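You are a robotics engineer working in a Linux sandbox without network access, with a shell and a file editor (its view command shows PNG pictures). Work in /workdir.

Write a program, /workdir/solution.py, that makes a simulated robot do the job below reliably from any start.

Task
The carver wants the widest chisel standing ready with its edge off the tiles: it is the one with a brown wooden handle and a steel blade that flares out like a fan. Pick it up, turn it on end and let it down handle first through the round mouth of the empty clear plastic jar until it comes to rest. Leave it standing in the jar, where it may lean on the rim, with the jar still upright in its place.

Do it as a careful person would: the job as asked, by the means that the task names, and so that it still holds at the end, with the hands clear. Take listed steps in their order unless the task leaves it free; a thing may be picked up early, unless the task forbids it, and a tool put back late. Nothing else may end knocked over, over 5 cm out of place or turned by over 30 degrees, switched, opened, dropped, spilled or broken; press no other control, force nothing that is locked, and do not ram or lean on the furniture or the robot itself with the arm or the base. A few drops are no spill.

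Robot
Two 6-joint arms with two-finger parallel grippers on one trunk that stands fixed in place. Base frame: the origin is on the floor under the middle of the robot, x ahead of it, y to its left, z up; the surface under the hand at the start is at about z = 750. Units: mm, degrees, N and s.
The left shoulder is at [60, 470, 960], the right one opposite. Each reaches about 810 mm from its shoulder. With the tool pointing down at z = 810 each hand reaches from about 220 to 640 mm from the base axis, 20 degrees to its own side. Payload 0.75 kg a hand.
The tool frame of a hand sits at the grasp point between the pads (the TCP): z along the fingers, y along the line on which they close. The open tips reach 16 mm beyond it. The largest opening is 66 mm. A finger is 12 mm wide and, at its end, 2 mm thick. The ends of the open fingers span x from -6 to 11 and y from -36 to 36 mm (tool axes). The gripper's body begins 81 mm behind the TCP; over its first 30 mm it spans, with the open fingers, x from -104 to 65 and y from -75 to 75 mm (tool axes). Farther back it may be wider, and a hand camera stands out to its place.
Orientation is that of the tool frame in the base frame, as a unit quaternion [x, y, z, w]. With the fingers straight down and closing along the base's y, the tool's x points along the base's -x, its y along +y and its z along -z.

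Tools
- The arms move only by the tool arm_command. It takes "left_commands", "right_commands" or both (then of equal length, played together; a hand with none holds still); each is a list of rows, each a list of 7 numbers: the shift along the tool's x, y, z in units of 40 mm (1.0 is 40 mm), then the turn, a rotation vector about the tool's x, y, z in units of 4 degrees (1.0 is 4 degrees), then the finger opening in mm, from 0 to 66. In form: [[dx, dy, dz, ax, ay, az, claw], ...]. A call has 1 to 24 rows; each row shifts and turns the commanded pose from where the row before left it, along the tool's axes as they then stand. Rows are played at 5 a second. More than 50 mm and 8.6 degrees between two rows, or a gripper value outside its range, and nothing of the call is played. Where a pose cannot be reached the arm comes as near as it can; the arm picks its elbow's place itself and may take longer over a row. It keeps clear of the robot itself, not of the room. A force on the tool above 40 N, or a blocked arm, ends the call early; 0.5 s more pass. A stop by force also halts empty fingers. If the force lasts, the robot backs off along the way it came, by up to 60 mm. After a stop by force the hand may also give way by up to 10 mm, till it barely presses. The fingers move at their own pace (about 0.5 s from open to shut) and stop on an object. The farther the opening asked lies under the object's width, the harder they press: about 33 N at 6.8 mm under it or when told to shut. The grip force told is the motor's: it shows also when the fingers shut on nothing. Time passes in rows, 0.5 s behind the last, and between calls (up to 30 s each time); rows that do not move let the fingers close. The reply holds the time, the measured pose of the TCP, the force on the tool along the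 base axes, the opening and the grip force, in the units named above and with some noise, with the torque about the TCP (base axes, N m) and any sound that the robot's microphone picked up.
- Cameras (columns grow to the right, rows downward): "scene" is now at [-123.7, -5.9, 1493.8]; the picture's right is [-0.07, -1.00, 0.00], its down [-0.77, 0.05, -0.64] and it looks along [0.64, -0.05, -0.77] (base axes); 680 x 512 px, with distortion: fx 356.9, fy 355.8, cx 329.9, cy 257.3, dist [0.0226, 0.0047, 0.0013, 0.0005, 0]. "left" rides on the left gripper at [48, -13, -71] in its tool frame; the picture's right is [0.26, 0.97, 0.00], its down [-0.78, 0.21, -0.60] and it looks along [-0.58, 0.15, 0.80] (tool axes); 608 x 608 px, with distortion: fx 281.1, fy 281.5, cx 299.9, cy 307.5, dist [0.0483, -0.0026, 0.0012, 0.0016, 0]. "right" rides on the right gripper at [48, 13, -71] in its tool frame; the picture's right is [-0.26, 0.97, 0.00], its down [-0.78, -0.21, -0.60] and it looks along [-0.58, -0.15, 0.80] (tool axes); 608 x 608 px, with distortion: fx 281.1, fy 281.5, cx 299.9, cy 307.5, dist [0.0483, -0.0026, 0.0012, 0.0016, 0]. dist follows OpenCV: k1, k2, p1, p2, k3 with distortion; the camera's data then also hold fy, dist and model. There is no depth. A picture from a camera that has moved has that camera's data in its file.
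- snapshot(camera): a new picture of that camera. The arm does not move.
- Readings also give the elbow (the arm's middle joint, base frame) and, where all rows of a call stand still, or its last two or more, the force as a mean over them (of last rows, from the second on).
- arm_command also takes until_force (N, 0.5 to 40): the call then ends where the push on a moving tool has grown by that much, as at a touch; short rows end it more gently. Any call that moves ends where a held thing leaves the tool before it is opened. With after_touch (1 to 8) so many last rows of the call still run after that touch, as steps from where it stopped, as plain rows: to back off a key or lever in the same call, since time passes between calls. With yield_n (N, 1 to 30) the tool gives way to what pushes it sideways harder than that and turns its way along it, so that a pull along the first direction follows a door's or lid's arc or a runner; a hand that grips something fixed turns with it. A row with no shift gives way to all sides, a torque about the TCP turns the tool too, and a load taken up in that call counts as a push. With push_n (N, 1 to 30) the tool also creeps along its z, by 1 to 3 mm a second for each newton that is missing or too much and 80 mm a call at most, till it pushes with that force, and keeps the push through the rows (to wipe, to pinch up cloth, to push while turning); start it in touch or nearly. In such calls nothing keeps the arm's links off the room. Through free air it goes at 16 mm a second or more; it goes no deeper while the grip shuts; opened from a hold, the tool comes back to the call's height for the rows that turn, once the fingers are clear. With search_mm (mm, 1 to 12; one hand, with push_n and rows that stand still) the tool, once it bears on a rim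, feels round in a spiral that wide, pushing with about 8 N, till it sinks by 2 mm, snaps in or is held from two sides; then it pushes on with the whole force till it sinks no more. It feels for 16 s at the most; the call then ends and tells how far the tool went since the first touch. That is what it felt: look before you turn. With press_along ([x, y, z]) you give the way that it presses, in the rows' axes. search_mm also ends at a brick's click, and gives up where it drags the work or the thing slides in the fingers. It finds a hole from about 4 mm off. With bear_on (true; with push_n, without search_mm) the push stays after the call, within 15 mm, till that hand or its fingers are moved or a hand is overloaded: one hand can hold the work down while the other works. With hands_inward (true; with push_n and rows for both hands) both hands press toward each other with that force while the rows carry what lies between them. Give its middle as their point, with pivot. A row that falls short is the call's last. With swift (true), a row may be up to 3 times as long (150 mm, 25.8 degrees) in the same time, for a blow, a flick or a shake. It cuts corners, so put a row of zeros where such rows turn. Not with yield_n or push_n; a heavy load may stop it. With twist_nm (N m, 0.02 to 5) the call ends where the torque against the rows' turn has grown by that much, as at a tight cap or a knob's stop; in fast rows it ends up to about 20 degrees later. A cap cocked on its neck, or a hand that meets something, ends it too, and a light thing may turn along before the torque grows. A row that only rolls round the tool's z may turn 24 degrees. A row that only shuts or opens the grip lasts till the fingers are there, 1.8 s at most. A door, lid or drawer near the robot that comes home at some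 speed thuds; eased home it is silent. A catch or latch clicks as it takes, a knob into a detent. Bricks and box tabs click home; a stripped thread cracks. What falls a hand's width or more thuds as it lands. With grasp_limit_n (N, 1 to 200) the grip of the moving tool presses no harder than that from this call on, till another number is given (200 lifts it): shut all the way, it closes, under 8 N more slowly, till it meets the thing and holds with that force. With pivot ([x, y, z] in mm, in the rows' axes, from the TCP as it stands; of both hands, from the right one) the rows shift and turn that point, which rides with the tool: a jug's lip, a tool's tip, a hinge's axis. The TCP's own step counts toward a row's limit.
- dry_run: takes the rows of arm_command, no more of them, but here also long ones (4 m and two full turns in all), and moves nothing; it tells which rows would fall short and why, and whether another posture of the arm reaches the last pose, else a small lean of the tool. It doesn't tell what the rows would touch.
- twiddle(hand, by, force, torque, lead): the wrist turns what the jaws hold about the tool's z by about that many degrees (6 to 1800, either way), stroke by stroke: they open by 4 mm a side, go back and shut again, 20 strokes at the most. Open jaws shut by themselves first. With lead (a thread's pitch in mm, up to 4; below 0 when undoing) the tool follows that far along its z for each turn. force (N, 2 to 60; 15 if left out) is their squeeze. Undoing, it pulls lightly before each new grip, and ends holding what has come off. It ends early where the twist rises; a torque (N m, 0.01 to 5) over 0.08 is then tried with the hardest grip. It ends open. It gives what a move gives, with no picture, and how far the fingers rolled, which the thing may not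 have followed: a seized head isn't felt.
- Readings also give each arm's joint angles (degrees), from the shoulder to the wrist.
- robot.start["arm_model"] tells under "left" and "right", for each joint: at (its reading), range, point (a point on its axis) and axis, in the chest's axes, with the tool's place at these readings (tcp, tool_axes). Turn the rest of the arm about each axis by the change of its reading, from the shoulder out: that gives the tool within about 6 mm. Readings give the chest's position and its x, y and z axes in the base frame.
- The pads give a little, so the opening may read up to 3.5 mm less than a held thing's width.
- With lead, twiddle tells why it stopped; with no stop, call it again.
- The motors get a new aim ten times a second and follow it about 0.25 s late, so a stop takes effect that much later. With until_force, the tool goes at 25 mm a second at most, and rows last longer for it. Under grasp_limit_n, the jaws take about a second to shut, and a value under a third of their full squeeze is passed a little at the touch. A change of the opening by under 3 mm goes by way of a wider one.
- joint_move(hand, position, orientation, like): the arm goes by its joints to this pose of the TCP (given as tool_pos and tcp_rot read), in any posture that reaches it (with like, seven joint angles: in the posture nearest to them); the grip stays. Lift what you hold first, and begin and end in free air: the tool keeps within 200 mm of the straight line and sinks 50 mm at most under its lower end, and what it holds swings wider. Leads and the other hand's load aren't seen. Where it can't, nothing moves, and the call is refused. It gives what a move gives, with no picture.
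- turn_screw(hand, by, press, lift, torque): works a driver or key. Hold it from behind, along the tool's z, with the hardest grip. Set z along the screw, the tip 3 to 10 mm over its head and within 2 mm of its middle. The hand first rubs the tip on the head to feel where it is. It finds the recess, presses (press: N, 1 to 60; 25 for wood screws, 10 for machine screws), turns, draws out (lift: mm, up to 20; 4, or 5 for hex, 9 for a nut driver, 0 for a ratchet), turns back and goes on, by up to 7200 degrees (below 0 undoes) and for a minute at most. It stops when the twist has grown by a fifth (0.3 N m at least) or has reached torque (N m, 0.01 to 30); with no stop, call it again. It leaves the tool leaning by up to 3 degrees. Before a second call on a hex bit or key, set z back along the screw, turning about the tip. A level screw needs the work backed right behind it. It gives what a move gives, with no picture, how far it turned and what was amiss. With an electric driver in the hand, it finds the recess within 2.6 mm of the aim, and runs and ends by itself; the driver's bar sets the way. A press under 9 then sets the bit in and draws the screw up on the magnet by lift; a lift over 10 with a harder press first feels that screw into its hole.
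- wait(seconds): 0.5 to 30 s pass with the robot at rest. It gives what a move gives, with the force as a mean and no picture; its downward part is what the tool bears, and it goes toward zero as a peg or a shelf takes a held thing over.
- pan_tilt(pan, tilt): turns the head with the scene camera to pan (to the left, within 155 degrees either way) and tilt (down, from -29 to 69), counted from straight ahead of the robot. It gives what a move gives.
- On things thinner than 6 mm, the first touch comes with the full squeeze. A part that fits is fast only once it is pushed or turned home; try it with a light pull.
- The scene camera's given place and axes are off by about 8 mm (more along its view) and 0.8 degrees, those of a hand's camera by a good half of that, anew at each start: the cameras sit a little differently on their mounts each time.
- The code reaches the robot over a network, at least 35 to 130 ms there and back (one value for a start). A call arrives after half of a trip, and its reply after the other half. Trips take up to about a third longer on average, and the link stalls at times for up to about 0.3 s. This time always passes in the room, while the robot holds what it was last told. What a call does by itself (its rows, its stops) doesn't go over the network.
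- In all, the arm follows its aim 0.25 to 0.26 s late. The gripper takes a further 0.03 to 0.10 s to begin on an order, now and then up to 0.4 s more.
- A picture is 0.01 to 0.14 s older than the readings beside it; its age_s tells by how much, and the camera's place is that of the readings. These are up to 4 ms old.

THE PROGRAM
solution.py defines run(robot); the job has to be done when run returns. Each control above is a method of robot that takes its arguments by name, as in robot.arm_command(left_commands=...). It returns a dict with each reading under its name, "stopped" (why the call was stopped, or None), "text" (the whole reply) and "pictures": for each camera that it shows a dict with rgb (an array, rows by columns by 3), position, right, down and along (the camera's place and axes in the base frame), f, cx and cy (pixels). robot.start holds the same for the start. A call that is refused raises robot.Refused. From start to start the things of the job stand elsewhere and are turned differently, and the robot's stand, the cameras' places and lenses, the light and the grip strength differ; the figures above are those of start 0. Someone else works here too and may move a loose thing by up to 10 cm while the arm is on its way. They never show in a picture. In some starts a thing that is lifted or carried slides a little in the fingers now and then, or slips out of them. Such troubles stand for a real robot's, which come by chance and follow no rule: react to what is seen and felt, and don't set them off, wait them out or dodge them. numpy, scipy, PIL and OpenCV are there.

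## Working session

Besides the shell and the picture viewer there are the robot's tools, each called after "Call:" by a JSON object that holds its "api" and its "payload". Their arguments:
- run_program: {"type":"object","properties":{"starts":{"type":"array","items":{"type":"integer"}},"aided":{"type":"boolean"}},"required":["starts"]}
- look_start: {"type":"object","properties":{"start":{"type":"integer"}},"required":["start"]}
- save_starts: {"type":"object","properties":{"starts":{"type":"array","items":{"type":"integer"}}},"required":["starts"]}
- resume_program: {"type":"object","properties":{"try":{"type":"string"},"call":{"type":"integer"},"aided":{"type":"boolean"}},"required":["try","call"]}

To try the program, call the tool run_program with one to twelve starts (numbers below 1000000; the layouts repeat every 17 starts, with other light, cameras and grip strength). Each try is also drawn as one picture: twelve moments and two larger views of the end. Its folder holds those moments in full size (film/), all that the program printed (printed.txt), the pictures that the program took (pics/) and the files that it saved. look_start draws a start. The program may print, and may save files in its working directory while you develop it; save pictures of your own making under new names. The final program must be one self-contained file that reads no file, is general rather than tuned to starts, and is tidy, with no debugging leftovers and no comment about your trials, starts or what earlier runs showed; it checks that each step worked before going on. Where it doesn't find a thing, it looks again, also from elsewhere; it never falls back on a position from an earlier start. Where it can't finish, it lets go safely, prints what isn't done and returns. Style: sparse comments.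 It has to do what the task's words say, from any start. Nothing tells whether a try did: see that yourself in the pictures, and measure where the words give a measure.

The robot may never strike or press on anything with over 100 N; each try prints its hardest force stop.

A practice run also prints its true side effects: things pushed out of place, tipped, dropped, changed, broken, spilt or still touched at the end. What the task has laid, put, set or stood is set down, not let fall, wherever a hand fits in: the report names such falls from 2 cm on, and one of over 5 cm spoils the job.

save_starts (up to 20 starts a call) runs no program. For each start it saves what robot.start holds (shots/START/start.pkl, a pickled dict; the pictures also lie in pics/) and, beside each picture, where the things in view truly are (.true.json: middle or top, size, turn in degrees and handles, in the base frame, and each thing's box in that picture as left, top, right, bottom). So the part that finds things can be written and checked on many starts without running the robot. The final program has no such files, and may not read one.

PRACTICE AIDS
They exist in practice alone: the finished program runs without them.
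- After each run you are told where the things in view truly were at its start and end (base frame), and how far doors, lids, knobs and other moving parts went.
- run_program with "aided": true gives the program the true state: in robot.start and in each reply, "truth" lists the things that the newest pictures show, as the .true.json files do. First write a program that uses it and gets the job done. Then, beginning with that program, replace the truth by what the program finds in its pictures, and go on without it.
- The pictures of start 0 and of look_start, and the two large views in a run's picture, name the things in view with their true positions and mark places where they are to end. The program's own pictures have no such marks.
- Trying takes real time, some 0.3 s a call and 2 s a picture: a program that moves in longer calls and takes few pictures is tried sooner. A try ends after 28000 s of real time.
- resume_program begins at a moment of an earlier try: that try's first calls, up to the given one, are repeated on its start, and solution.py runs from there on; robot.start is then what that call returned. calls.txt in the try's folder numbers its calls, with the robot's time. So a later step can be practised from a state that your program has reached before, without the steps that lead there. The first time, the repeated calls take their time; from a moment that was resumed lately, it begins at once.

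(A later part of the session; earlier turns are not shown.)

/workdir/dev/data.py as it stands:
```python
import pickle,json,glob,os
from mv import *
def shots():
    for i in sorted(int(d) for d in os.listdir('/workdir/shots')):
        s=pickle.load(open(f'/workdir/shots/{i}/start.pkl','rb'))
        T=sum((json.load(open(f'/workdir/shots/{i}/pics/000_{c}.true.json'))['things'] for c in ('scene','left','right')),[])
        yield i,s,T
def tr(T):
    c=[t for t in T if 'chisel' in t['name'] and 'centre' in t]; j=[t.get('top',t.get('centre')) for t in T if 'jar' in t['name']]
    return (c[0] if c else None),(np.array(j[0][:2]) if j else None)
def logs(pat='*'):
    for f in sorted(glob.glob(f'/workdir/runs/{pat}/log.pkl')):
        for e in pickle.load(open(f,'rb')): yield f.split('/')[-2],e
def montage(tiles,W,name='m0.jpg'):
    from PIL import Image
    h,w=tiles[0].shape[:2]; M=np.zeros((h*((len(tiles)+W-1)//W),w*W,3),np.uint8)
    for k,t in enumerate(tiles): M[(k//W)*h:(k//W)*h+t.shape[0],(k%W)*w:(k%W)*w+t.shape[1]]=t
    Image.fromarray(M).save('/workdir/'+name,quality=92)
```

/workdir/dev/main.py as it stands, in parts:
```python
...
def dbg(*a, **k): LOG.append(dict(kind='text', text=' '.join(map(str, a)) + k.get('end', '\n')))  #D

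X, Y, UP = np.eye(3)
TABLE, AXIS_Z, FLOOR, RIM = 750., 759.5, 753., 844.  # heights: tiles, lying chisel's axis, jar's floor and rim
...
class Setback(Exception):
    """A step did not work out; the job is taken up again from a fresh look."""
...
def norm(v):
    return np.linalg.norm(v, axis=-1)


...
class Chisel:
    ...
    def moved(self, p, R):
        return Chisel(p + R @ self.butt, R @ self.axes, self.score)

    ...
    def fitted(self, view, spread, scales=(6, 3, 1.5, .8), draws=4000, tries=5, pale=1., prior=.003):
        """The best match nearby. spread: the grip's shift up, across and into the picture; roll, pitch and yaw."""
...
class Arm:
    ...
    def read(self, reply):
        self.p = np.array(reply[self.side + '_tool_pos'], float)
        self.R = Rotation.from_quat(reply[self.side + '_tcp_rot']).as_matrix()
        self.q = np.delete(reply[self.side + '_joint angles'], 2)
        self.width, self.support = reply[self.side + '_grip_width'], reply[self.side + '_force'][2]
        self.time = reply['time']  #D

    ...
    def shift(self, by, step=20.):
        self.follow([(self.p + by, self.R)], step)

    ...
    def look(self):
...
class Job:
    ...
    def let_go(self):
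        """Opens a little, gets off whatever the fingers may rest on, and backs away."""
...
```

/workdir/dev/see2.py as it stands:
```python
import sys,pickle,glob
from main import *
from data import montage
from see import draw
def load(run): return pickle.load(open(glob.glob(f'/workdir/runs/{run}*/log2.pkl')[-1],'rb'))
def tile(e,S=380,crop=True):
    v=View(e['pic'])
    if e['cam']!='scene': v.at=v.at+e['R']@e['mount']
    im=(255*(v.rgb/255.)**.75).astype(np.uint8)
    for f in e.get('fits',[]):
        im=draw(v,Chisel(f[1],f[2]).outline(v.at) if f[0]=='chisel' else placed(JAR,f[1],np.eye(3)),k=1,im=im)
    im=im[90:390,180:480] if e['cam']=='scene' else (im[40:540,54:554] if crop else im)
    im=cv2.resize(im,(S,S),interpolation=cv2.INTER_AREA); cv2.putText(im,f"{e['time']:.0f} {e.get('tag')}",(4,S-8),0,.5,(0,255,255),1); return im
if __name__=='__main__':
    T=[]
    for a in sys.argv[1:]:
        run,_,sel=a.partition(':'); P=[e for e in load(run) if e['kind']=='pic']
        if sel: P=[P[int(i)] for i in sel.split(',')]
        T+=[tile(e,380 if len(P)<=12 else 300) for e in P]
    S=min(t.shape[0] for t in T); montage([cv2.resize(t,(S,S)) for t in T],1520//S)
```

```bash
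cd /workdir/dev; sed -n 330,680p main.py
```

```text
def fit_mount(view, p, R, pictures):
    """How far the hand camera sits off its given place, from the outline of the open fingers."""
    pieces = placed(mirrored(FINGER + Y * OPEN / 2), p, R)
    red = np.mean([np.log(rgb + 30.) @ [2, 0, -1] for rgb in pictures], 0).astype(np.float32)
    red = {k: blur(red, .6 * k) for k in (3, 1.5, 1)}

    def score(x, k):
        uv = view.project(pieces - (x @ R.T)[:, None, None])
        out = unit(uv[:, :, 1] - uv[:, :, 0])[..., ::-1] * [k, -k]
        contrast = lookup(red[k], uv.mean(2) + out) - lookup(red[k], uv.mean(2) - out)
        return np.tanh(contrast / 1.5).mean(1) - norm(x) ** 2 / 13000

    return evolve(score, np.full(3, 5.), list(red), 8000, 2)[0]


# ---- Kinematics and planning ----

UPPER_ARM, FOREARM, HAND, ELBOW_OFFSET = 305.8, 300., 199.7, 11.2
JOINT_LOW, JOINT_HIGH = np.array([[-167, -96, 28, -168, 16, -170], [167, 62, 166, 168, 120, 170]])
HAND_POINTS = np.array(
    [(a * min(10.3 - .33 * z, 28), b * (27 - .2 * z), z)
     for z in (16, 0, -20, -50, -75) for a in (-1, 1) for b in (-1, 1)]
    + list(itertools.product((-27, 27), (-75, -38, 0, 38, 75), (-80, -110)))
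    + list(itertools.product((45, 66), (-25, 25), (-64, -82)))
    + [(x, y, z) for x, z in ((-104, -108), (-88, -83), (-60, -95), (-70, -130)) for y in (-35, 0, 35)]
    + list(itertools.product((-32, 32), (-32, 32), (-150, -200, -230))))
PLATFORM_X, PLATFORM_Z = 176., 833.  # the front edge of the deck that carries the arms
PITCHES = 28, 22, 16, 10, 0, -12, -24, 38
STYLES = list(itertools.product(PITCHES, (0, 8, -8, 15, -15, 26, -26), (0, 6, -6, 15, -15)))  # pitch, roll, skew
DETOUR = 45  # the cost of laying the chisel down and taking it anew
HOVER, NEAR = np.array([[25, 0, -140], [28, 0, -45]])


def raised(p, height):
    return np.r_[p[:2], max(p[2], height)]


def shoulder(side):
    return np.array([60., -470 * SIDES[side], 960])


def forward(side, q):
    sign = SIDES[side]
    base = about_z(sign * q[0])
    forearm = base @ about_y(q[1] + q[2])
    R = forearm @ about_z(sign * q[3]) @ about_y(q[4]) @ about_z(sign * q[5])
    elbow = shoulder(side) + UPPER_ARM * base @ about_y(q[1] + ELBOW_OFFSET)[:, 2]
    return elbow + FOREARM * forearm[:, 2] + HAND * R[:, 2], R


def inverse(side, p, R):
    """The joint angles for a pose of the tool, or None where it is out of easy reach."""
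    sign, wrist = SIDES[side], p - HAND * R[:, 2] - shoulder(side)
    cos = (wrist @ wrist - UPPER_ARM ** 2 - FOREARM ** 2) / (2 * UPPER_ARM * FOREARM)
    if abs(cos) > 1:
        return None
    sin, heading = np.sqrt(1 - cos ** 2), angle(wrist[1], wrist[0])
    lean = angle(norm(wrist[:2]), wrist[2]) - angle(FOREARM * sin, UPPER_ARM + FOREARM * cos)
    M = (about_z(heading) @ about_y(lean + angle(sin, cos))).T @ R
    q = np.array([sign * heading, lean - ELBOW_OFFSET, angle(sin, cos) + ELBOW_OFFSET, sign * angle(M[1, 2], M[0, 2]),
                  angle(norm(M[:2, 2]), M[2, 2]), sign * angle(M[2, 1], -M[2, 0])])
    return q if (JOINT_LOW < q).all() and (q < JOINT_HIGH).all() else None


def postures(side, poses):
    """Joint angles along nearby poses, or None where one is out of reach or the wrist would have to unwind."""
    qs = [inverse(side, *pose) for pose in poses]
    if any(q is None for q in qs) or np.ptp(qs, axis=0).max() > 100:
        return None
    return np.array(qs)


def strain(qs):
    """Grows as the arm nears a stretched or folded elbow, a straight wrist or a joint's end."""
    over = [50 - qs[:, 2], qs[:, 2] - 145, 35 - qs[:, 4], qs[:, 4] - 112, abs(qs[:, 3]) - 155, abs(qs[:, 5]) - 158]
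    return np.maximum(np.max(over, 1), 0).sum() / 2


def corner_gap(beside, above):
    return np.where((beside > 0) & (above > 0), np.hypot(beside, above), np.maximum(beside, above)).min()


def platform_gap(points):
    return corner_gap(points[:, 0] - PLATFORM_X, points[:, 2] - PLATFORM_Z)


def jar_gap(points, mouth):
    return corner_gap(norm(points[:, :2] - mouth[:2]) - 40, points[:, 2] - RIM)


def grasp_pose(chisel, style):
    """The tool over the ferrule with its fingertips on the tiles, leaning back toward the blade."""
    pitch, roll, skew = style
    across = unit(np.cross(chisel.along, UP))
    R = np.array([chisel.along, across, np.cross(chisel.along, across)]).T
    R = R @ about_z(skew) @ turn(X * roll) @ about_y(-pitch)
    return chisel.point(GRIP_AT) - UP * 7 - R @ TIP, R


def hover_place(p, R):
    return raised(p + R @ HOVER, 900)


def nominal_hold(pitch):
    chisel = lying(np.zeros(3), 0)
    return chisel.seen_from(*grasp_pose(chisel, (pitch, 0, 0)))


def pitch_of(held):
    return angle(-held.along[2], held.along[0])


def upright_turn(held, heading):
    """The tool's axes with the held chisel on end, or as near to that as keeps the hand off the bench."""
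    return about_z(heading) @ about_y(90 + np.clip(pitch_of(held), 22, 65)) @ about_z(180)


def over_jar(held, R, mouth, height):
    """The tool's place with the butt so far above the mouth and the part below the rim centred."""
    middle = held.point(max(-height / 2, 0))
    return np.r_[mouth[:2] - (R @ middle)[:2], mouth[2] + height - (R @ held.butt)[2]]


def look_place(side, held, R, mouth):
    """A place from which the hand camera sees the jar through the gap between the fingers."""
    return over_jar(held, R, mouth, 45) + unit(R[:, 2] * [1, 1, 0]) * 10 + R[:, 1] * 22 * SIDES[side]


def retreat(R):
    return UP * 30 - R[:, 2] * 70


def placings(side, held, mouth):
    """(cost, heading, posture for the look) for each heading from which that arm can stand the chisel in the jar."""
    found, mouth = [], np.r_[mouth[:2], RIM]
    for heading in range(-180, 180, 10):
        R = upright_turn(held, heading)
        down = over_jar(held, R, mouth, FLOOR - RIM)
        places = [look_place(side, held, R, mouth), over_jar(held, R, mouth, 40), down, down + retreat(R)]
        qs = postures(side, [(p, R) for p in places])
        gap = platform_gap(HAND_POINTS @ R.T + down)
        if qs is not None and gap > 20:
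            found.append((strain(qs[:3]) + max(60 - gap, 0) / 4, heading, qs[0]))
    return found


def best_placing(options, q):
    return min(((cost + abs(look - q).sum() / 50, heading) for cost, heading, look in options), default=(np.inf, None))


def awkwardness(style):
    pitch, roll, skew = style
    return norm([pitch - PITCHES[0], roll, skew]) + 10 * sum([abs(roll) > 15, abs(skew) > 6, pitch > PITCHES[0]])


def grasps(side, chisel, mouth, styles):
    """(cost, style, posture) for each way in which that arm can take the lying chisel."""
    chisel = lying(np.r_[chisel.point(LENGTH / 2)[:2], AXIS_Z], angle(chisel.along[1], chisel.along[0]))
    for style in styles:
        p, R = grasp_pose(chisel, style)
        qs = postures(side, [(place, R) for place in (p, p + R @ NEAR, hover_place(p, R), p + UP * 135)])
        if qs is not None:
            points = np.vstack([HAND_POINTS, HAND_POINTS + NEAR]) @ R.T + p
            gap = min(platform_gap(points), jar_gap(points, mouth) - 5)
            if gap > 6:
                tightness = max(22 - gap, 0) + 2 * max(14 - gap, 0)
                yield awkwardness(style) + .6 * (strain(qs[:1]) + strain(qs)) + tightness, style, qs[3]


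def plan(chisel, mouth, failed=(), begun=None):
    """(side, style, whether that arm can go on to the jar) for the easiest way to take the chisel."""
    found = []
    for side in SIDES:
        options = {pitch: placings(side, nominal_hold(pitch), mouth) for pitch in PITCHES if pitch > 8}
        for cost, style, q in grasps(side, chisel, mouth, STYLES):
            onward = best_placing(options.get(style[0], []), q)[0]
            cost += sum(max(12 - norm(np.subtract(style, s)) / 2, 0) for other, s in failed if other == side)
            found.append((cost + min(onward, DETOUR) - 7 * ((side, style) == begun), side, style, onward < DETOUR))
    if not found:
        raise Setback('the chisel lies out of reach')
    dbg('plan', round(min(found)[0]), *min(found)[1:])  #D
    return min(found)[1:]


def resting_pose(side, held, mouth, view, origin):
    """Where that arm can lay the chisel on bare tiles, if possible so that it can go from there into the jar."""
    able = [other for other in SIDES if best_placing(placings(other, nominal_hold(PITCHES[0]), mouth), 0)[0] < DETOUR]
    strip = np.array(list(itertools.product(range(-20, 200, 10), range(-40, 41, 10), [0])))
    best = np.inf, None
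    for x, y, yaw in itertools.product(range(300, 460, 40), range(-280, 300, 40), range(0, 360, 20)):
        chisel = lying(np.array([x, y, AXIS_Z]), yaw)
        ground = strip @ chisel.axes.T + chisel.butt
        style = pitch_of(held), 0, 0
        mine = [g[0] for g in grasps(side, chisel, mouth, [style])] if jar_gap(ground, mouth) > 20 else []
        if mine:
            onward = min((g[0] for other in able for g in grasps(other, chisel, mouth, STYLES[:1])), default=DETOUR)
            cost = mine[0] + onward + 100 * clutter(view, ground) + norm(chisel.point(GRIP_AT) - origin) / 40
            if cost < best[0]:
                best = cost, (chisel, style)
    if best[1] is None:
        raise Setback('there is no place to lay the chisel down')
    dbg('rest', round(best[0]), best[1][0].point(88.5), best[1][0].along, able)  #D
    return best[1]


# ---- Motion ----

class Arm:
    def __init__(self, robot, side):
        self.robot, self.side, self.claw, self.holding = robot, side, OPEN, False
        self.read(robot.start)
        view = View(robot.start['pictures'][side])
        self.eye, self.eye_axes = self.R.T @ (view.at - self.p), self.R.T @ view.axes
        self.finger_pictures, self.mount, self.tallest = [view.rgb], np.zeros(3), RIM

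    def read(self, reply):
        self.p = np.array(reply[self.side + '_tool_pos'], float)
        self.R = Rotation.from_quat(reply[self.side + '_tcp_rot']).as_matrix()
        self.q = np.delete(reply[self.side + '_joint angles'], 2)
        self.width, self.support = reply[self.side + '_grip_width'], reply[self.side + '_force'][2]
        self.time = reply['time']  #D

    def play(self, rows):
        for i in range(0, len(rows), 24):
            commands = [[*map(float, row), float(self.claw)] for row in rows[i:i + 24]]
            try:
                reply = self.robot.arm_command(**{self.side + '_commands': commands})
            except self.robot.Refused as refusal:
                raise Setback(f'a move was refused: {refusal}') from refusal
            self.read(reply)
            LOG.append(dict(kind='move', r={k: v for k, v in reply.items() if k != 'pictures'}, rows=commands, side=self.side))  #D
            if self.holding and (self.width < 1.5 or 'left the tool' in str(reply['stopped'])):
                self.holding = False
                raise Setback('the chisel slipped out of the fingers')
            if reply['stopped']:
                raise Setback('the arm stopped: ' + reply['stopped'])

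    def follow(self, poses, step=30., swing=6., rest=0):
        """Rows are relative, so starting from the measured pose also takes out the arm's sag."""
        rows, p, R = [], self.p, self.R
        for goal, axes in poses:
            shift, twist = goal - p, rotvec(R.T @ axes)
            n = int(max(norm(shift) / step, norm(twist) / swing)) + 1
            for _ in range(n):
                rows.append([*(R.T @ shift / n / 40), *(twist / n / 4)])
                R = R @ turn(twist / n)
            p = goal
        self.play(rows + [[0] * 6] * rest)

    def go(self, p, R, step=20., within=3.):
        for _ in range(6):
            self.follow([(p, R)], step, rest=2)
            if norm(self.p - p) < within:
                break
        if _ > 2: dbg('   go', _ + 1, self.p - p)  #D

    def shift(self, by, step=20.):
        self.follow([(self.p + by, self.R)], step)

    def rise(self, by):
        """The joints stick on turning back, so the first step is a long one."""
        goal = self.p[2] + by
        for _ in range(4):
            self.shift(UP * (goal - self.p[2] + 18), 40)
            if self.p[2] > goal - 4:
                return
        raise Setback('the hand could not be raised')

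    def grip(self, opening):
        self.claw = opening
        self.play(np.zeros((3, 6)))

    def lifted(self, height):
        """The present posture, raised to that height: straight up if the joints allow it, else from the shoulder."""
        if height <= self.p[2] + 8:
            return self.q
        q = inverse(self.side, raised(self.p, height), self.R)
        swing = angle(height - self.p[2], norm((self.p - shoulder(self.side))[:2]))
        return self.q - [0, swing, 0, 0, 0, 0] if q is None else q

    def travel(self, p, R, load=None):
        """Goes by the joints, with the ends raised and the shoulder lifted as far as the things below need."""
        points = np.vstack([HAND_POINTS] + ([load.butt, load.point(LENGTH)] if load else []))
        ways = itertools.product(range(900, 1150, 25), range(0, 31, 5))
        for height, lift in sorted(ways, key=lambda way: way[0] + 8 * way[1]):
            a, b = self.lifted(height), inverse(self.side, raised(p, height), R)
            if b is None:
                continue
            qs = np.linspace(a, b, int(abs(b - a).max() / 5) + 2 + lift // 2)
            qs[:, 1] -= lift * np.sin(np.linspace(0, np.pi, len(qs)))
            path = [forward(self.side, q) for q in qs]
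            if min((points @ axes[2] + place[2]).min() for place, axes in path) > self.tallest + 22:
                dbg('way', height, lift, len(qs)) if height > 900 or lift else 0  #D
                self.follow(path, 45, 8, rest=2)
                return self.go(p, R, within=8)
        raise Setback('no clear way for the arm was found')

    def park(self):
        place = np.array([300, -520 * SIDES[self.side], 1050.])
        if norm(self.p - place) > 30:
            self.travel(place, about_y(180))

    def touch_down(self, goal, slack):
        """Lowers the hand toward the goal until it stalls against more than its own friction, then eases off."""
        stalls = 0
        for _ in range(40):
            before = self.p[2]
            aside = np.clip((goal - self.p)[:2] / 2, -2.5, 2.5) * (stalls == 0)
            self.shift(np.r_[aside, -2.5 if self.support > 1 else -7])
            height = self.p[2] - goal[2]
            stalls = stalls + 1 if before - self.p[2] < .8 and self.support > 3 else 0
            dbg(f'{height:.1f}/{self.support:.0f}', end=' ')  #D
            if stalls >= 6 or self.support > (28, 16, 9 if height < slack / 2 else 13)[min(stalls, 2)]:
                self.shift(UP * min(2.5 * stalls + 1, 10))
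                dbg('touch', round(height, 1), self.support, (self.p - goal)[:2])  #D
                return
            if height < -slack:
                break
        raise Setback('nothing was felt under the hand')

    def look(self):
        picture = self.robot.snapshot(camera=self.side)
        LOG.append(dict(kind='pic', cam=self.side, pic=picture['pictures'][self.side], truth=picture.get('truth'), time=self.time, w=self.width))  #D
        view = View(picture['pictures'][self.side])
        self.R = view.axes @ self.eye_axes.T
        self.p = view.at - self.R @ self.eye
        if self.width > OPEN - 1 and len(self.finger_pictures) < 4:
            self.finger_pictures.append(view.rgb)
            self.mount = fit_mount(view, self.p, self.R, self.finger_pictures)
        view.at += self.R @ self.mount
        for sign in (1, -1):
            shade = view.project((FINGER_SHADE + Y * self.width / 2) * [1, sign, 1] @ self.R.T + self.p)
            cv2.fillPoly(view.seen, [shade.round().astype(np.int32)], 0)
        view.seen = cv2.erode(view.seen, np.ones((7, 7)))
        LOG[-1].update(p=self.p, R=self.R, mount=self.mount, fits=[])  #D
        return view


def note(tag, arm=None, **fits):  #D
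    e = [e for e in LOG if e['kind'] == 'pic'][-1]; e['tag'] = tag; text = f'[{e["time"]:.0f}] {tag}'  #D
    for k, v in fits.items():  #D
        if isinstance(v, Chisel):  #D
            e['fits'].append(('chisel', v.butt, v.axes)); t = v.seen_from(arm.p, arm.R) if arm else v  #D
            text += f' {k} s={v.score:.2f} grip={t.point(GRIP_AT) - TIP * bool(arm)} ' + (f'pitch={angle(-t.along[2], t.along[0]):.0f} skew={angle(t.along[1], 1):.1f}' if arm else f'yaw={angle(v.along[1], v.along[0]):.0f}')  #D
        else:  #D
            if k == 'mouth': e['fits'].append(('jar', v))  #D
            text += f' {k}={round(float(v), 2) if np.isscalar(v) else v}'  #D
    dbg(text)  #D
```

```bash
cd /workdir/dev; sed -n 680,1000p main.py; cat build.py; cat summ.py
```

```text
# ---- The job ----

class Job:
    def __init__(self, robot):
        self.robot, self.arms = robot, {side: Arm(robot, side) for side in SIDES}
        self.arm, self.failed, self.may_stand = self.arms['left'], [], False
        self.overview = self.chisel = self.mouth = self.held = None

    def scene(self):
        picture = self.robot.snapshot(camera='scene')
        LOG.append(dict(kind='pic', cam='scene', pic=picture['pictures']['scene'], truth=picture.get('truth'), time=max(a.time for a in self.arms.values()), fits=[]))  #D
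        return View(picture['pictures']['scene'])

    def views(self):
        """Pictures of the bench: from the head, then from either hand."""
        for arm in self.arms.values():
            arm.park()
        self.robot.pan_tilt(pan=0, tilt=55)
        yield self.scene()
        for side, y in (('left', 300), ('left', 80), ('right', -200)):
            for x, pitch in ((330, 198), (380, 172)):
                self.arms[side].travel(np.array([x, y, 1030.]), about_y(pitch))
                yield self.arms[side].look()
            if y < 100:
                self.arms[side].park()

    def survey(self):
        chisel, jar = (None, 0), (None, 0)
        for n, view in enumerate(self.views()):
            if n == 0:
                self.overview = view
            if chisel[1] < 1.15:
                chisel = max(chisel, find_chisel(view), key=lambda f: f[1])
            if jar[1] < .55:
                jar = max(jar, find_jar(view), key=lambda f: f[1])
            note('survey', chisel=chisel[0], like=chisel[1], mouth=jar[0], js=jar[1])  #D
            if chisel[1] >= 1.15 and jar[1] >= .55:
                break
        if jar[1] < .45:
            raise Setback('the jar was not found')
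        self.chisel, self.mouth = chisel[0], jar[0]
        return chisel[1]

    def take_arm(self, side):
        self.arm = self.arms[side]
        next(other for other in self.arms.values() if other is not self.arm).park()
        return self.arm

    def hover(self):
        """Brings a hand over the chisel, and plans anew from what the cameras then show."""
        side, style, direct = plan(self.chisel, self.mouth, self.failed)
        sighting, drift = self.mouth, np.zeros(3)
        for _ in range(5):
            arm = self.take_arm(side)
            p, R = grasp_pose(self.chisel, style)
            arm.travel(hover_place(p, R), R)
            found, like = find_chisel(arm.look(), self.chisel)
            note('hover', arm, chisel=found, like=like, mount=arm.mount)  #D
            if like < 1.15:
                raise Setback('the chisel is no longer where it was seen')
            shift = (found.point(GRIP_AT) - self.chisel.point(GRIP_AT)) * [1, 1, 0]
            moved = norm(shift) > 55 or found.along @ self.chisel.along < .98
            if not moved:
                drift += .8 * shift  # A camera that misplaces the chisel misplaces the jar alike.
            mouth, score = find_jar(self.scene())
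            note('recheck', mouth=mouth, js=score, drift=drift)  #D
            if score > .58:
                sighting = mouth
            self.chisel, self.mouth, begun = found, sighting + drift, (side, style)
            side, style, direct = plan(self.chisel, self.mouth, self.failed, begun)
            if (side, style) == begun and not moved:
                return style, direct
        raise Setback('the things keep turning up elsewhere')

    def track(self, spread=(3, 3, 1.2, 3, 1.5, 1)):
        """Finds the lying chisel anew; returns the way from the fingertips to the place where they grip it."""
        least = max(.6 * self.chisel.score, .35)
        self.chisel = self.chisel.fitted(self.arm.look(), spread, prior=.005)
        note('track', self.arm, chisel=self.chisel, at=self.chisel.point(GRIP_AT))  #D
        if self.chisel.score < least:
            raise Setback('the chisel is no longer where it was seen')
        return self.chisel.point(GRIP_AT) - self.arm.p - self.arm.R @ TIP

    def pick(self, style):
        arm = self.arm
        for way in ((HOVER + NEAR) / 2, NEAR):
            p, R = grasp_pose(self.chisel, style)
            arm.go(p + R @ way, R)
            self.track([5, 5, 10, 8, 3, 2])
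        arm.claw = 44
        for _ in range(4):
            arm.go(self.chisel.point(GRIP_AT) - R @ TIP + UP * 4, R, 12, 2)
            off = self.track()
            if norm(off[:2]) < 3 and off[2] > -9:
                break
        if norm(off[:2]) > 6:
            raise Setback('the hand could not be lined up with the chisel')
        arm.grip(25)
        for _ in range(3):
            arm.touch_down(arm.p + off - UP * 6, 14)
            off = self.track()
            if abs(off @ self.chisel.along) < 3.5 and off[2] > 0:
                break
            arm.shift(np.r_[off[:2], 0])
            off = self.chisel.point(GRIP_AT) - arm.p - arm.R @ TIP
        pitch = pitch_of(self.chisel.seen_from(arm.p, arm.R))
        arm.grip(0)
        if not 14 < arm.width < 21:
            raise Setback('the fingers did not close on the handle')
        arm.holding, self.held = True, nominal_hold(pitch)
        arm.shift(UP * 50, 10)
        self.check_hold(arm.look())
        arm.shift(UP * (900 - arm.p[2]))

    def check_hold(self, view):
        """Follows the chisel in the fingers; a slide is believed only if it explains the picture clearly better."""
        arm = self.arm
        before = self.held.moved(arm.p, arm.R)
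        near = before.fitted(view, [1, 1, .5, 4, 1.5, .7], tries=3, pale=.4, prior=.005)
        slid = [Chisel(before.point(s), before.axes) for s in ((0, -16, 16) if near.score < .3 else (0,))]
        far = max((c.fitted(view, [3, 1.2, 2, 15, 12, 1.5], (8, 4, 2, .8), tries=8, pale=.4, prior=.005) for c in slid),
                  key=lambda c: c.score)
        self.held = (far if far.score > near.score + .06 else near).seen_from(arm.p, arm.R)
        note('hold', arm, held=self.held.moved(arm.p, arm.R), near=near.score, far=far.score, w=arm.width)  #D

    def lay_down(self):
        arm = self.arm
        if self.held.moved(arm.p, arm.R).butt[2] < RIM + 20:
            arm.rise(RIM + 30 - self.held.moved(arm.p, arm.R).butt[2])
        chisel, style = resting_pose(arm.side, self.held, self.mouth, self.overview, arm.p)
        R = grasp_pose(chisel, style)[1]
        p = chisel.point(GRIP_AT) - R @ self.held.point(GRIP_AT)
        arm.travel(p + UP * 130, R, self.held)
        arm.go(p + UP * 22, R)
        arm.touch_down(p, 26)
        self.let_go()

    def let_go(self):
        """Opens a little, gets off whatever the fingers may rest on, and backs away."""
        arm = self.arm
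        arm.holding = False
        arm.grip(max(arm.claw, 30))
        if arm.p[2] < 945:
            arm.rise(12)
            arm.grip(max(arm.claw, 50))
            arm.shift(retreat(arm.R) - UP * 12, 10)
            arm.claw = OPEN
            arm.shift(UP * 50)
        arm.grip(OPEN)

    def reach_jar(self):
        """Turns the chisel on end and finds the jar's mouth from above; returns the heading of the hand."""
        arm = self.arm
        for _ in range(4):
            _, heading = best_placing(placings(arm.side, self.held, self.mouth), arm.q)
            dbg('placing', round(min(_, 999)), heading)  #D
            if heading is None or pitch_of(self.held) < 0:
                raise Setback('the hand cannot bring the chisel into the jar as it holds it')
            R = upright_turn(self.held, heading)
            arm.travel(look_place(arm.side, self.held, R, self.mouth), R, self.held)
            view = arm.look()
            self.check_hold(view)
            mouth, score = fit_jar(view, np.r_[self.mouth[:2], RIM], [18, 18, 7], tries=7)
            note('look', mouth=mouth, js=score, was=self.mouth)  #D
            if score > .33:
                self.mouth = mouth
                return heading
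            self.mouth = self.find_jar_again()
        raise Setback('the jar was not found under the hand')

    def find_jar_again(self):
        arm = self.arm
        mouth, score = find_jar(self.scene())
        note('again', mouth=mouth, js=score)  #D
        if score < .55:
            arm.travel(np.array([330, -400 * SIDES[arm.side], 960.]), about_y(170), self.held)
            mouth, score = find_jar(self.scene())
            note('again', mouth=mouth, js=score)  #D
        if score < .5:
            raise Setback('the jar was not found')
        return mouth

    def line_up(self, heading):
        """Centres the butt just over the mouth; False if the jar is no longer seen there."""
        arm = self.arm
        for height in (40, 18, 18, 18):
            R = upright_turn(self.held, heading)
            arm.go(over_jar(self.held, R, self.mouth, height), R)
            view = arm.look()
            self.check_hold(view)
            mouth, score = fit_jar(view, self.mouth, [5, 5, 3])
            off = norm((over_jar(self.held, arm.R, mouth, 0) - arm.p)[:2])
            note('line', mouth=mouth, js=score, off=off)  #D
            if score < .23:
                return False
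            self.mouth = mouth
            if height < 20 and off < 6:
                break
        return off < 10

    def stand_in_jar(self):
        arm = self.arm
        if not any(self.line_up(self.reach_jar()) for _ in range(3)):
            raise Setback('the chisel could not be lined up with the jar')
        R = arm.R
        arm.follow([(over_jar(self.held, R, self.mouth, -20), R)], 10, rest=1)
        if arm.support > 16:
            raise Setback('the handle met the rim')
        self.check_hold(arm.look())
        for height in (-50, -70):
            arm.follow([(over_jar(self.held, R, self.mouth, height), R)], 10)
        arm.touch_down(over_jar(self.held, R, self.mouth, FLOOR - RIM), 22)
        self.check_hold(arm.look())  #D
        self.let_go()

    def sees_it_standing(self):
        """Looks into the jar from where the hand is, and then from a little higher and aside."""
        arm = self.arm
        for way in (0 * UP, UP * 35 + arm.R[:, 1] * 25 * SIDES[arm.side]):
            arm.shift(way)
            view = arm.look()
            mouth, score = fit_jar(view, np.r_[self.mouth[:2], RIM], [14, 14, 7], tries=5)
            chisel = fit_standing(view, mouth)
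            note('stands', mouth=mouth, js=score, chisel=chisel, tilt=np.degrees(np.arccos(chisel.along[2])))  #D
            if score > .5 and chisel.score > .33:
                return True
        return False

    def visit_jar(self):
        held = nominal_hold(PITCHES[0])
        options = [(*best_placing(placings(side, held, self.mouth), arm.q), side) for side, arm in self.arms.items()]
        _, heading, side = min(options, key=lambda o: o[0])
        if heading is None:
            raise Setback('the jar is out of reach')
        self.take_arm(side)
        R = upright_turn(held, heading)
        self.arm.travel(over_jar(held, R, self.mouth, FLOOR - RIM) + retreat(R) + UP * 55, R)

    def attempt(self):
        """True once the chisel is seen standing in the jar."""
        if not self.arm.holding:
            like = self.survey()
            if like >= 1.15:
                self.mind_chisel(False)
            elif self.may_stand:
                self.visit_jar()
                if self.sees_it_standing():
                    return True
            if like < .9:
                raise Setback('the chisel was not found')
            style, direct = self.hover()
            self.mind_chisel(False)
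            self.failed.append((self.arm.side, style))
            self.pick(style)
            self.failed.pop()
            if not direct:
                self.lay_down()
                return False
        try:
            self.stand_in_jar()
        finally:
            self.mind_chisel(not self.arm.holding)
        return self.sees_it_standing()

    def mind_chisel(self, may_stand):
        """While the chisel may be standing in the jar, the arms travel higher."""
        self.may_stand = may_stand
        for arm in self.arms.values():
            arm.tallest = FLOOR + LENGTH if may_stand else RIM

    def recover(self):
        for _ in range(3):
            try:
                return self.lay_down() if self.arm.holding else self.let_go()
            except Setback as setback:
                print('Setback:', setback)
                dbg('SETBACK in recover', setback)  #D


def run(robot):
    try: return run_(robot)  #D
    finally: __import__('pickle').dump(LOG, open('log2.pkl', 'wb'))  #D
def run_(robot):  #D
    job = Job(robot)
    for _ in range(8):
        try:
            if job.attempt():
                print('The chisel stands in the jar.')
                with contextlib.suppress(Setback):
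                    job.arm.park()
                job.scene(); note('end')  #D
                return
        except Setback as setback:
            print('Setback:', setback)
            dbg('SETBACK', setback)  #D
            job.recover()
    print('Not done: the chisel is not standing in the jar.')
import sys,re
L=open('/workdir/dev/main.py').read().split('\n')
if 'debug' not in sys.argv: L=[l for l in L if not l.endswith('#D')]
s=re.sub(r'\n{4,}','\n\n\n','\n'.join(L))
if len(sys.argv)>2: s+=open('/workdir/dev/inj.py').read()+'\n'.join(sys.argv[2:])+'\n'
open('/workdir/solution.py','w').write(s); compile(s,'s','exec'); print(len(L),'lines')
import sys,re,glob
from see2 import *
for pat in sys.argv[1:]:
  for f in sorted(glob.glob(f'/workdir/runs/{pat}*/log2.pkl')):
    run=f.split('/')[-2]; L=load(run); t=''.join(e['text'] for e in L if e['kind']=='text')
    g=lambda p:[float(x) for x in re.findall(p,t)]
    mn=lambda p:min(g(p),default=-1)
    H=re.findall(r'hold held s=(\S+) grip=\[([^\]]*)\] pitch=(\S+)',t); HG=np.array([[float(x) for x in h[1].split()]+[float(h[2])] for h in H]).reshape(-1,4)
    print(run,'L%d'%(int(run.split('start')[1])%17),re.findall(r'plan \d+ (\w)\w+ (\(.*\)) (\w)',t)[-1:], 'trk %.2f hold %.2f look %.2f line %.2f'%(mn(r'track chisel s=(\S+)'),mn(r'hold held s=(\S+)'),mn(r'look .* js=(\S+)'),mn(r'line .* js=(\S+)')),
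      'st',g(r'stands .* js=(\S+)'),g(r'stands .* s=(\S+)'),g(r'tilt=(\S+)'),'touch',g(r'touch (\S+)'),'hold',HG[:1].ravel(),'d',np.ptp(HG,axis=0) if len(HG) else '', 'Fmax',max(round(norm(np.array(e['r'][e['side']+'_force']))) for e in L if e['kind']=='move'),'SB',t.count('SETBACK'))
```

```bash
cd /workdir/dev; cat t46.py; cat see2.py; ls /workdir/runs | tail -30; ls /workdir/runs/022_start850009 /workdir/runs/022_start850009/pics; cat inj.py
```

```text
from see2 import *
import json,main
D='/workdir/runs/022_start850009/pics/'
ref=[e for e in load('023_start850009') if e['kind']=='pic' and e['cam']=='left'][-1]
v0=View(ref['pic']); EYE_AX=ref['R'].T@v0.axes; EYE=ref['R'].T@(v0.at-ref['p']); MOUNT=ref['mount']
def pic(n,w=16.7):
    d=json.load(open(f'{D}{n:03d}_left.json')); d['rgb']=cv2.imread(f'{D}{n:03d}_left.png')[...,::-1].copy(); v=View(d)
    R=v.axes@EYE_AX.T; p=v.at-R@EYE; v.at=v.at+R@MOUNT
    for sign in (1,-1):
        shade=v.project((FINGER_SHADE+Y*w/2)*[1,sign,1]@R.T+p); cv2.fillPoly(v.seen,[shade.round().astype(np.int32)],0)
    v.seen=cv2.erode(v.seen,np.ones((7,7))); return v,p,R
class A: pass
if __name__=='__main__':
    job=Job.__new__(Job); job.arm=A(); job.arm.width=16.7; job.held=nominal_hold(27); T=[]
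    for n in (39,47,51,55,58):
        v,p,R=pic(n); job.arm.p,job.arm.R=p,R; main.LOG.append(dict(kind='pic',time=n,fits=[])); job.check_hold(v)
        c=job.held.moved(p,R); print(main.LOG[-1]['text'].strip(),'| tool pitch below level %.0f'%np.degrees(np.arcsin(-R[2,2])),'p',p,'butt',c.butt)
        im=draw(v,c.outline(v.at),k=1,im=(255*(v.rgb/255.)**.7).astype(np.uint8)); T.append(cv2.resize(im[:420,180:600],(500,500)))
    v,p,R=pic(78,66); m,s=fit_jar(v,np.array([336,-100,844.]),[14,14,7],tries=5); c=fit_standing(v,m); print(m,s,c.score,c.along)
    T.append(cv2.resize(draw(v,c.outline(v.at),k=1,im=v.rgb.copy())[:420,80:500],(500,500)))
    montage(T,3)
import sys,pickle,glob
from main import *
from data import montage
from see import draw
def load(run): return pickle.load(open(glob.glob(f'/workdir/runs/{run}*/log2.pkl')[-1],'rb'))
def tile(e,S=380,crop=True):
    v=View(e['pic'])
    if e['cam']!='scene': v.at=v.at+e['R']@e['mount']
    im=(255*(v.rgb/255.)**.75).astype(np.uint8)
    for f in e.get('fits',[]):
        im=draw(v,Chisel(f[1],f[2]).outline(v.at) if f[0]=='chisel' else placed(JAR,f[1],np.eye(3)),k=1,im=im)
    im=im[90:390,180:480] if e['cam']=='scene' else (im[40:540,54:554] if crop else im)
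    im=cv2.resize(im,(S,S),interpolation=cv2.INTER_AREA); cv2.putText(im,f"{e['time']:.0f} {e.get('tag')}",(4,S-8),0,.5,(0,255,255),1); return im
if __name__=='__main__':
    T=[]
    for a in sys.argv[1:]:
        run,_,sel=a.partition(':'); P=[e for e in load(run) if e['kind']=='pic']
        if sel: P=[P[int(i)] for i in sel.split(',')]
        T+=[tile(e,380 if len(P)<=12 else 300) for e in P]
    S=min(t.shape[0] for t in T); montage([cv2.resize(t,(S,S)) for t in T],1520//S)
020_start69989
020_start69991
020_start69992
020_start69994
020_start69999
020_start70000
020_start70002
020_start70003
020_start70016
020_start70017
020_start70020
021_start510
021_start516
021_start517
021_start519
021_start522
021_start526
022_start850000
022_start850001
022_start850002
022_start850003
022_start850004
022_start850005
022_start850006
022_start850007
022_start850008
022_start850009
022_start850010
022_start850011
023_start850009
/workdir/runs/022_start850009:
calls.txt
film
film.png
pics
printed.txt
solution.py

/workdir/runs/022_start850009/pics:
000_left.json
000_left.png
000_right.json
000_right.png
000_scene.json
000_scene.png
007_scene.json
007_scene.png
011_left.json
011_left.png
012_scene.json
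012_scene.png
016_left.json
016_left.png
019_left.json
019_left.png
024_left.json
024_left.png
035_left.json
035_left.png
039_left.json
039_left.png
047_left.json
047_left.png
051_left.json
051_left.png
055_left.json
055_left.png
058_left.json
058_left.png
078_left.json
078_left.png

# ---- practice only: fault injection ----
INJ = None
def _drop(arm):
    dbg('INJECT drop')
    arm.robot.arm_command(**{arm.side + '_commands': [[0, 0, 0, 0, 0, 0, 45]] * 4 + [[0, 0, 0, 0, 0, 0, 0]] * 3})
def _once(name):
    global INJ
    if INJ == name:
        INJ = None; print('inject', name); return True
def _wrap(cls, name, before=None, after=None):
    f = getattr(cls, name)
    def g(self, *a, **k):
        if before: before(self, *a, **k)
        r = f(self, *a, **k)
        return after(self, r, *a, **k) if after else r
    setattr(cls, name, g)
def _init(self, r, robot):
    global INJ
    T = robot.start['truth']; T = T if isinstance(T, list) else T['things']
    c = [t['centre'] for t in T if 'chisel' in t['name'] and 'centre' in t]
    i = min(range(17), key=lambda i: norm(np.subtract(CENTRES[i], c[0][:2]))) if c else 14
    INJ = PLAN.get(i)
_wrap(Job, '__init__', after=_init)
def _pick(self, r, style):
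    if _once('drop_lift'): _drop(self.arm)
    if _once('jar_far'): self.mouth = self.mouth + about_z(ANG)[:, 0] * 100
_wrap(Job, 'pick', after=_pick)
def _survey(self, r):
    if _once('chisel_far'): self.chisel = lying(self.chisel.point(88.5) + about_z(ANG)[:, 0] * 100, angle(self.chisel.along[1], self.chisel.along[0]) + 25)
    return r
_wrap(Job, 'survey', after=_survey)
def _hover(self, r):
    if _once('regrasp'): return r[0], False
    if _once('chisel_late'): self.chisel = Chisel(self.chisel.point(45), self.chisel.axes, self.chisel.score)
    return r
_wrap(Job, 'hover', after=_hover)
def _reach(self, r):
    if _once('drop_look'): _drop(self.arm)
    if _once('jar_late'): self.mouth = self.mouth + about_z(ANG)[:, 0] * 60
    if _once('lay_late'): raise Setback('injected')
    return r
_wrap(Job, 'reach_jar', after=_reach)
def _line(self, r, h):
    if _once('drop_jar'): _drop(self.arm)
    return r
_wrap(Job, 'line_up', after=_line)
_play = Arm.play
def _p(self, rows):
    if self.holding and len(rows) > 9 and self.p[2] > 880 and _once('drop_travel'):
        _play(self, rows[:len(rows) // 2]); _drop(self); rows = rows[len(rows) // 2:]
    _play(self, rows)
Arm.play = _p
CENTRES = [(356,253),(372,331),(253,47),(290,134),(318,-112),(379,10),(377,176),(402,121),(303,300),(371,88),(263,64),(249,86),(317,145),(450,-6),(238,287),(348,-61),(419,27)]
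```

```bash
cd /workdir/dev; cat /workdir/runs/022_start850009/calls.txt | cut -c1-220 | tail -60; ls t*.py | tail -8
```

```text
5 10.9 s pan_tilt
6 11.0 s snapshot
7 24.7 s arm_command
8 25.9 s arm_command
9 25.9 s snapshot
10 37.5 s snapshot
11 41.7 s arm_command
12 42.9 s arm_command
13 42.9 s snapshot
14 48.8 s arm_command
15 48.9 s snapshot
16 54.8 s arm_command
17 56.0 s arm_command
18 57.1 s arm_command
19 57.2 s snapshot
20 61.3 s arm_command
21 62.0 s arm_command
22 62.8 s arm_command
23 63.6 s arm_command
24 64.3 s arm_command
25 65.1 s arm_command
26 65.8 s arm_command
27 66.6 s arm_command
28 66.6 s snapshot
29 70.7 s arm_command
30 72.5 s arm_command
31 72.5 s snapshot
32 79.7 s arm_command
33 85.1 s arm_command
34 89.0 s arm_command
35 90.4 s arm_command
36 90.4 s snapshot
37 106.0 s arm_command
38 107.4 s arm_command
39 107.4 s snapshot
40 116.6 s arm_command
41 118.0 s arm_command
42 118.0 s snapshot
43 126.0 s arm_command
44 126.0 s snapshot
45 140.8 s arm_command
46 141.9 s arm_command
47 142.8 s arm_command
48 143.6 s arm_command
49 144.3 s arm_command
50 145.1 s arm_command
51 145.8 s arm_command
52 146.6 s arm_command
53 147.4 s arm_command
54 149.6 s arm_command
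55 150.5 s arm_command
56 152.4 s arm_command
57 154.7 s arm_command
58 155.9 s arm_command
59 157.1 s arm_command
60 157.8 s arm_command
61 157.8 s snapshot
62 168.0 s arm_command
63 170.4 s arm_command
64 171.6 s arm_command
t49.py
t5.py
t6.py
t7.py
t8.py
t9.py
trace.py
txt.py
```

```bash
cd /workdir/dev; cat > t50.py <<'E'
from see2 import *
rows=[]
for f in sorted(glob.glob('/workdir/runs/0[12]*/log2.pkl')):
    run=f.split('/')[-2]
    if int(run[:3])<13: continue
    P=[e for e in pickle.load(open(f,'rb')) if e['kind']=='pic']
    idx=[i for i,e in enumerate(P) if e.get('tag')=='line']
    if not idx: continue
    i=idx[-1]; m=[x for x in P[i]['fits'] if x[0]=='jar'][0][1]; o=[]
    for e in P[i+1:i+3]:
        if e.get('tag')=='hold':
            b=e['fits'][0][1]-m; o+=[norm(b[:2]),b[2]]
    if len(o)==4: rows.append(o); 
    else: print(run,o)
rows=np.array(rows); print(len(rows)); print(np.percentile(rows,[0,5,25,50,75,95,100],axis=0))
E
python t50.py
```

```text
014_start228 []
87
[[  0.2 -21.2   0.4 -94.8]
 [  0.5 -20.6   1.2 -89. ]
 [  1.  -19.5   2.  -87.5]
 [  1.8 -18.3   3.  -86.2]
 [  3.7 -16.2   4.2 -84.4]
 [  5.4 -10.3   6.7 -81.8]
 [  6.7  10.3  11.3 -77.3]]
```

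```bash
cd /workdir/dev; sed -i 's/if len(o)==4: rows.append(o); /if len(o)==4: rows.append(o); print(run,np.array(o)) if o[1]>-13 or o[3]>-82 or o[3]<-90 or o[2]>6.5 else 0/' t50.py; python t50.py
```

```text
013_start305 [  3.4 -17.2   2.1 -77.3]
013_start307 [  1.3 -19.3   3.  -81.8]
013_start308 [  5.1 -16.2   1.5 -81.8]
013_start309 [  0.6 -19.    3.4 -94.8]
014_start227 [  5.1 -14.6   3.7 -79.8]
014_start228 []
014_start231 [  5.2  10.3   1.8 -85.5]
016_start314 [  5.4  -2.2   1.2 -84.5]
016_start315 [  5.2 -12.1   4.  -88.4]
016_start317 [  0.5 -17.   11.3 -85.6]
016_start318 [  6.7   3.8   5.2 -82.8]
017_start2324 [  3.9 -12.8   7.2 -84.2]
017_start5327 [  1.  -12.6   3.5 -85. ]
017_start8330 [  4.6  -9.9   3.4 -83.6]
018_start404 [  1.  -18.5   2.3 -81.7]
018_start413 [  3.6 -18.4   2.8 -82. ]
018_start6328 [  2.3 -19.1   6.8 -84.4]
019_start50001 [  0.7 -19.8   8.2 -85.6]
019_start50009 [  1.3 -20.6   6.5 -87.1]
019_start50011 [  1.4 -12.9   4.7 -87.8]
020_start69999 [  4.1 -11.4   2.6 -84.2]
020_start70003 [  1.7 -19.4   1.8 -90.4]
020_start70017 [  6.    2.2   8.2 -86.5]
021_start519 [  5.1 -11.2   3.4 -86.3]
021_start522 [  5.7 -11.9   1.4 -84.9]
87
[[  0.2 -21.2   0.4 -94.8]
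 [  0.5 -20.6   1.2 -89. ]
 [  1.  -19.5   2.  -87.5]
 [  1.8 -18.3   3.  -86.2]
 [  3.7 -16.2   4.2 -84.4]
 [  5.4 -10.3   6.7 -81.8]
 [  6.7  10.3  11.3 -77.3]]
```

```bash
cd /workdir/dev; python - <<'E'
import re
s=open('main.py').read()
s=s.replace("""        self.check_hold(arm.look())
        arm.shift(UP * (900 - arm.p[2]))

    def check_hold(self, view):""","""        self.check_hold(arm.look(), roll=15)
        arm.shift(UP * (900 - arm.p[2]))

    def check_hold(self, view, roll=5):""")
s=s.replace("""        far = max((c.fitted(view, [3, 1.2, 2, 15, 12, 1.5], (8, 4, 2, .8), tries=8, pale=.4, prior=.005) for c in slid),
                  key=lambda c: c.score)
""","""        spread = [3, 1.2, 2, roll, 12, 1.5]
        far = max((c.fitted(view, spread, (8, 4, 2, .8), tries=8, pale=.4, prior=.005) for c in slid),
                  key=lambda c: c.score)
""")
s=s.replace("""    def stand_in_jar(self):""","""    def check_butt(self, height):
        \"\"\"The butt has to be seen within the circle of the mouth, and no higher than that above it.\"\"\"
        arm = self.arm
        self.check_hold(arm.look())
        butt = self.held.moved(arm.p, arm.R).butt - self.mouth
        dbg('butt', butt)  #D
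        if norm(butt[:2]) > 30 or butt[2] > height:
            raise Setback('the handle did not go down into the jar')

    def stand_in_jar(self):""")
s=s.replace("""            raise Setback('the handle met the rim')
        self.check_hold(arm.look())
""","""            raise Setback('the handle met the rim')
        self.check_butt(25)
""")
s=s.replace("""        self.check_hold(arm.look())  #D
        self.let_go()
""","""        self.check_butt(FLOOR - RIM + 25)
        self.let_go()
""")
open('main.py','w').write(s)
E
python t46.py; cat t49.py t48.py | head -60
```

```text
[39] hold held s=0.57 grip=[-2.2 -0.  -5.6] pitch=28 skew=0.3 near=0.57 far=0.58 w=16.7 | tool pitch below level 62 p [374.8 104.3 800.6] butt [327.4  14.4 792.6]
[47] hold held s=0.36 grip=[-1.4 -0.3 -6.5] pitch=35 skew=0.3 near=0.25 far=0.36 w=16.7 | tool pitch below level 28 p [ 358.  -103.2  989.5] butt [ 356.  -124.   889.7]
[51] hold held s=0.32 grip=[-1.5 -0.2 -6.5] pitch=35 skew=0.3 near=0.32 far=0.32 w=16.7 | tool pitch below level 36 p [340.6 -89.1 982.3] butt [340.  -96.5 880.7]
[55] hold held s=0.46 grip=[-1.5 -0.3 -6.4] pitch=35 skew=0.3 near=0.46 far=0.46 w=16.7 | tool pitch below level 61 p [338.2 -88.8 962.5] butt [345.6 -53.3 867.2]
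[58] hold held s=0.47 grip=[-1.7 -0.3 -6.3] pitch=26 skew=0.1 near=0.31 far=0.47 w=16.7 | tool pitch below level 60 p [339.2 -92.1 936.4] butt [349.2 -45.4 847.5]
[ 339.6 -102.4  841. ] 0.8745382966682413 0.43935372240358067 [0.  0.3 0.9]
from see2 import *
import main,json
from t41 import view_of
from multiprocessing import Pool
def test(v,guess):
    m,js=fit_jar(v,guess,[6,6,4],1,(1.5,.7),400,2); c=fit_standing(v,m); l,like=find_chisel(v)
    return m,js,c,like
def crop(v,m,c,txt):
    im=cv2.resize(v.rgb,None,fx=3,fy=3,interpolation=cv2.INTER_CUBIC); u=(v.project((m+UP*10)[None])[0]*3).astype(int)
    for a,b in (v.project(c.outline(v.at))*3+1)[::2]: cv2.line(im,tuple(a.round().astype(int)),tuple(b.round().astype(int)),(0,255,0),1)
    im=im[u[1]-95:u[1]+95,u[0]-95:u[0]+95].copy(); cv2.putText(im,txt,(2,184),0,.45,(0,255,255),1); return im
def one(f):
    cv2.setNumThreads(1); run=f.split('/')[-2]; P=[e for e in load(run) if e['kind']=='pic' and e['cam']=='scene']
    guess=[x for x in P[0]['fits'] if x[0]=='jar'][0][1]; v=View(P[-1]['pic']); m,js,c,like=test(v,guess)
    v0=View(P[0]['pic']); c0=fit_standing(v0,guess)
    return run,js,c.score,like,c0.score,crop(v,m,c,f'{run[-5:]} {c.score:.2f} {like:.2f}')
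if __name__=='__main__':
    with Pool(2) as p: R=p.map(one,sorted(sum((glob.glob(f'/workdir/runs/{k}_*/log2.pkl') for k in ('018','019','020')),[])))
    A=np.array([r[1:5] for r in R]); 
    for i,n in enumerate(('jar','standing','lying like','empty jar')): print(n,np.percentile(A[:,i],[0,10,50,90,100]).round(2).tolist())
    D='/workdir/runs/022_start850009/'; d=json.load(open(D+'pics/007_scene.json')); d['rgb']=cv2.resize(cv2.imread(D+'film/11_172s.png')[...,::-1].copy(),(680,512)); v=View(d)
    m,js,c,like=test(v,find_jar(v)[0]); print('failed try',m,js,c.score,like)
    R.sort(key=lambda r:r[2]); montage([r[5] for r in R[:23]]+[crop(v,m,c,f'FAIL {c.score:.2f} {like:.2f}')],8)
from see2 import *
import main
from t41 import view_of
from multiprocessing import Pool
W0=CHISEL_WEIGHTS.copy(); BUTT=np.r_[(HANDLE[0][...,0]==0).all(1),np.zeros(len(BLADE[0]),bool)]
VAR=[(1,15,.003),(3,15,.003),(1,5,.005),(3,5,.005),(5,5,.005)]
def one(f):
    cv2.setNumThreads(1); run=f.split('/')[-2]; out=[]
    P=[e for e in load(run) if e['kind']=='pic' and e['cam']!='scene' and e['w']<21]
    for e in P[-4::2]:
        v=view_of(e); c=Chisel(*e['fits'][0][1:]); R=e['R']; true=pitch_of(c.seen_from(e['p'],R)); row=[]
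        for k,roll,prior in VAR:
            main.CHISEL_WEIGHTS=W0*np.where(BUTT,k,1)[:,None]; m0=Chisel.match
            near=c.fitted(v,[1,1,.5,4,1.5,.7],(2,.8),1000,1,pale=.4,prior=.005)
            def m(self,view,w,sc):
                al=self.along@R; return m0(self,view,w,sc)-.3*np.clip(10-abs(angle(-al[...,2],al[...,0])-true),0,2)
            Chisel.match=m; fb=c.fitted(v,[3,1.2,2,roll,14,1.5],(8,4,2,.8),tries=3,pale=.4,prior=prior); Chisel.match=m0
            row.append((near.score,fb.score))
        out.append(row)
    return out
if __name__=='__main__':
    with Pool(2) as p: A=np.array(sum(p.map(one,sorted(sum((glob.glob(f'/workdir/runs/{k}_*/log2.pkl') for k in ('018','019','020')),[]))),[]))
    print(BUTT.sum(),W0[:,0].sum())
    for i,v in enumerate(VAR): print(v,'true',np.percentile(A[:,i,0],[0,10,50]).round(2).tolist(),'margin',np.percentile(A[:,i,0]-A[:,i,1],[0,3,10,50]).round(3).tolist())
```

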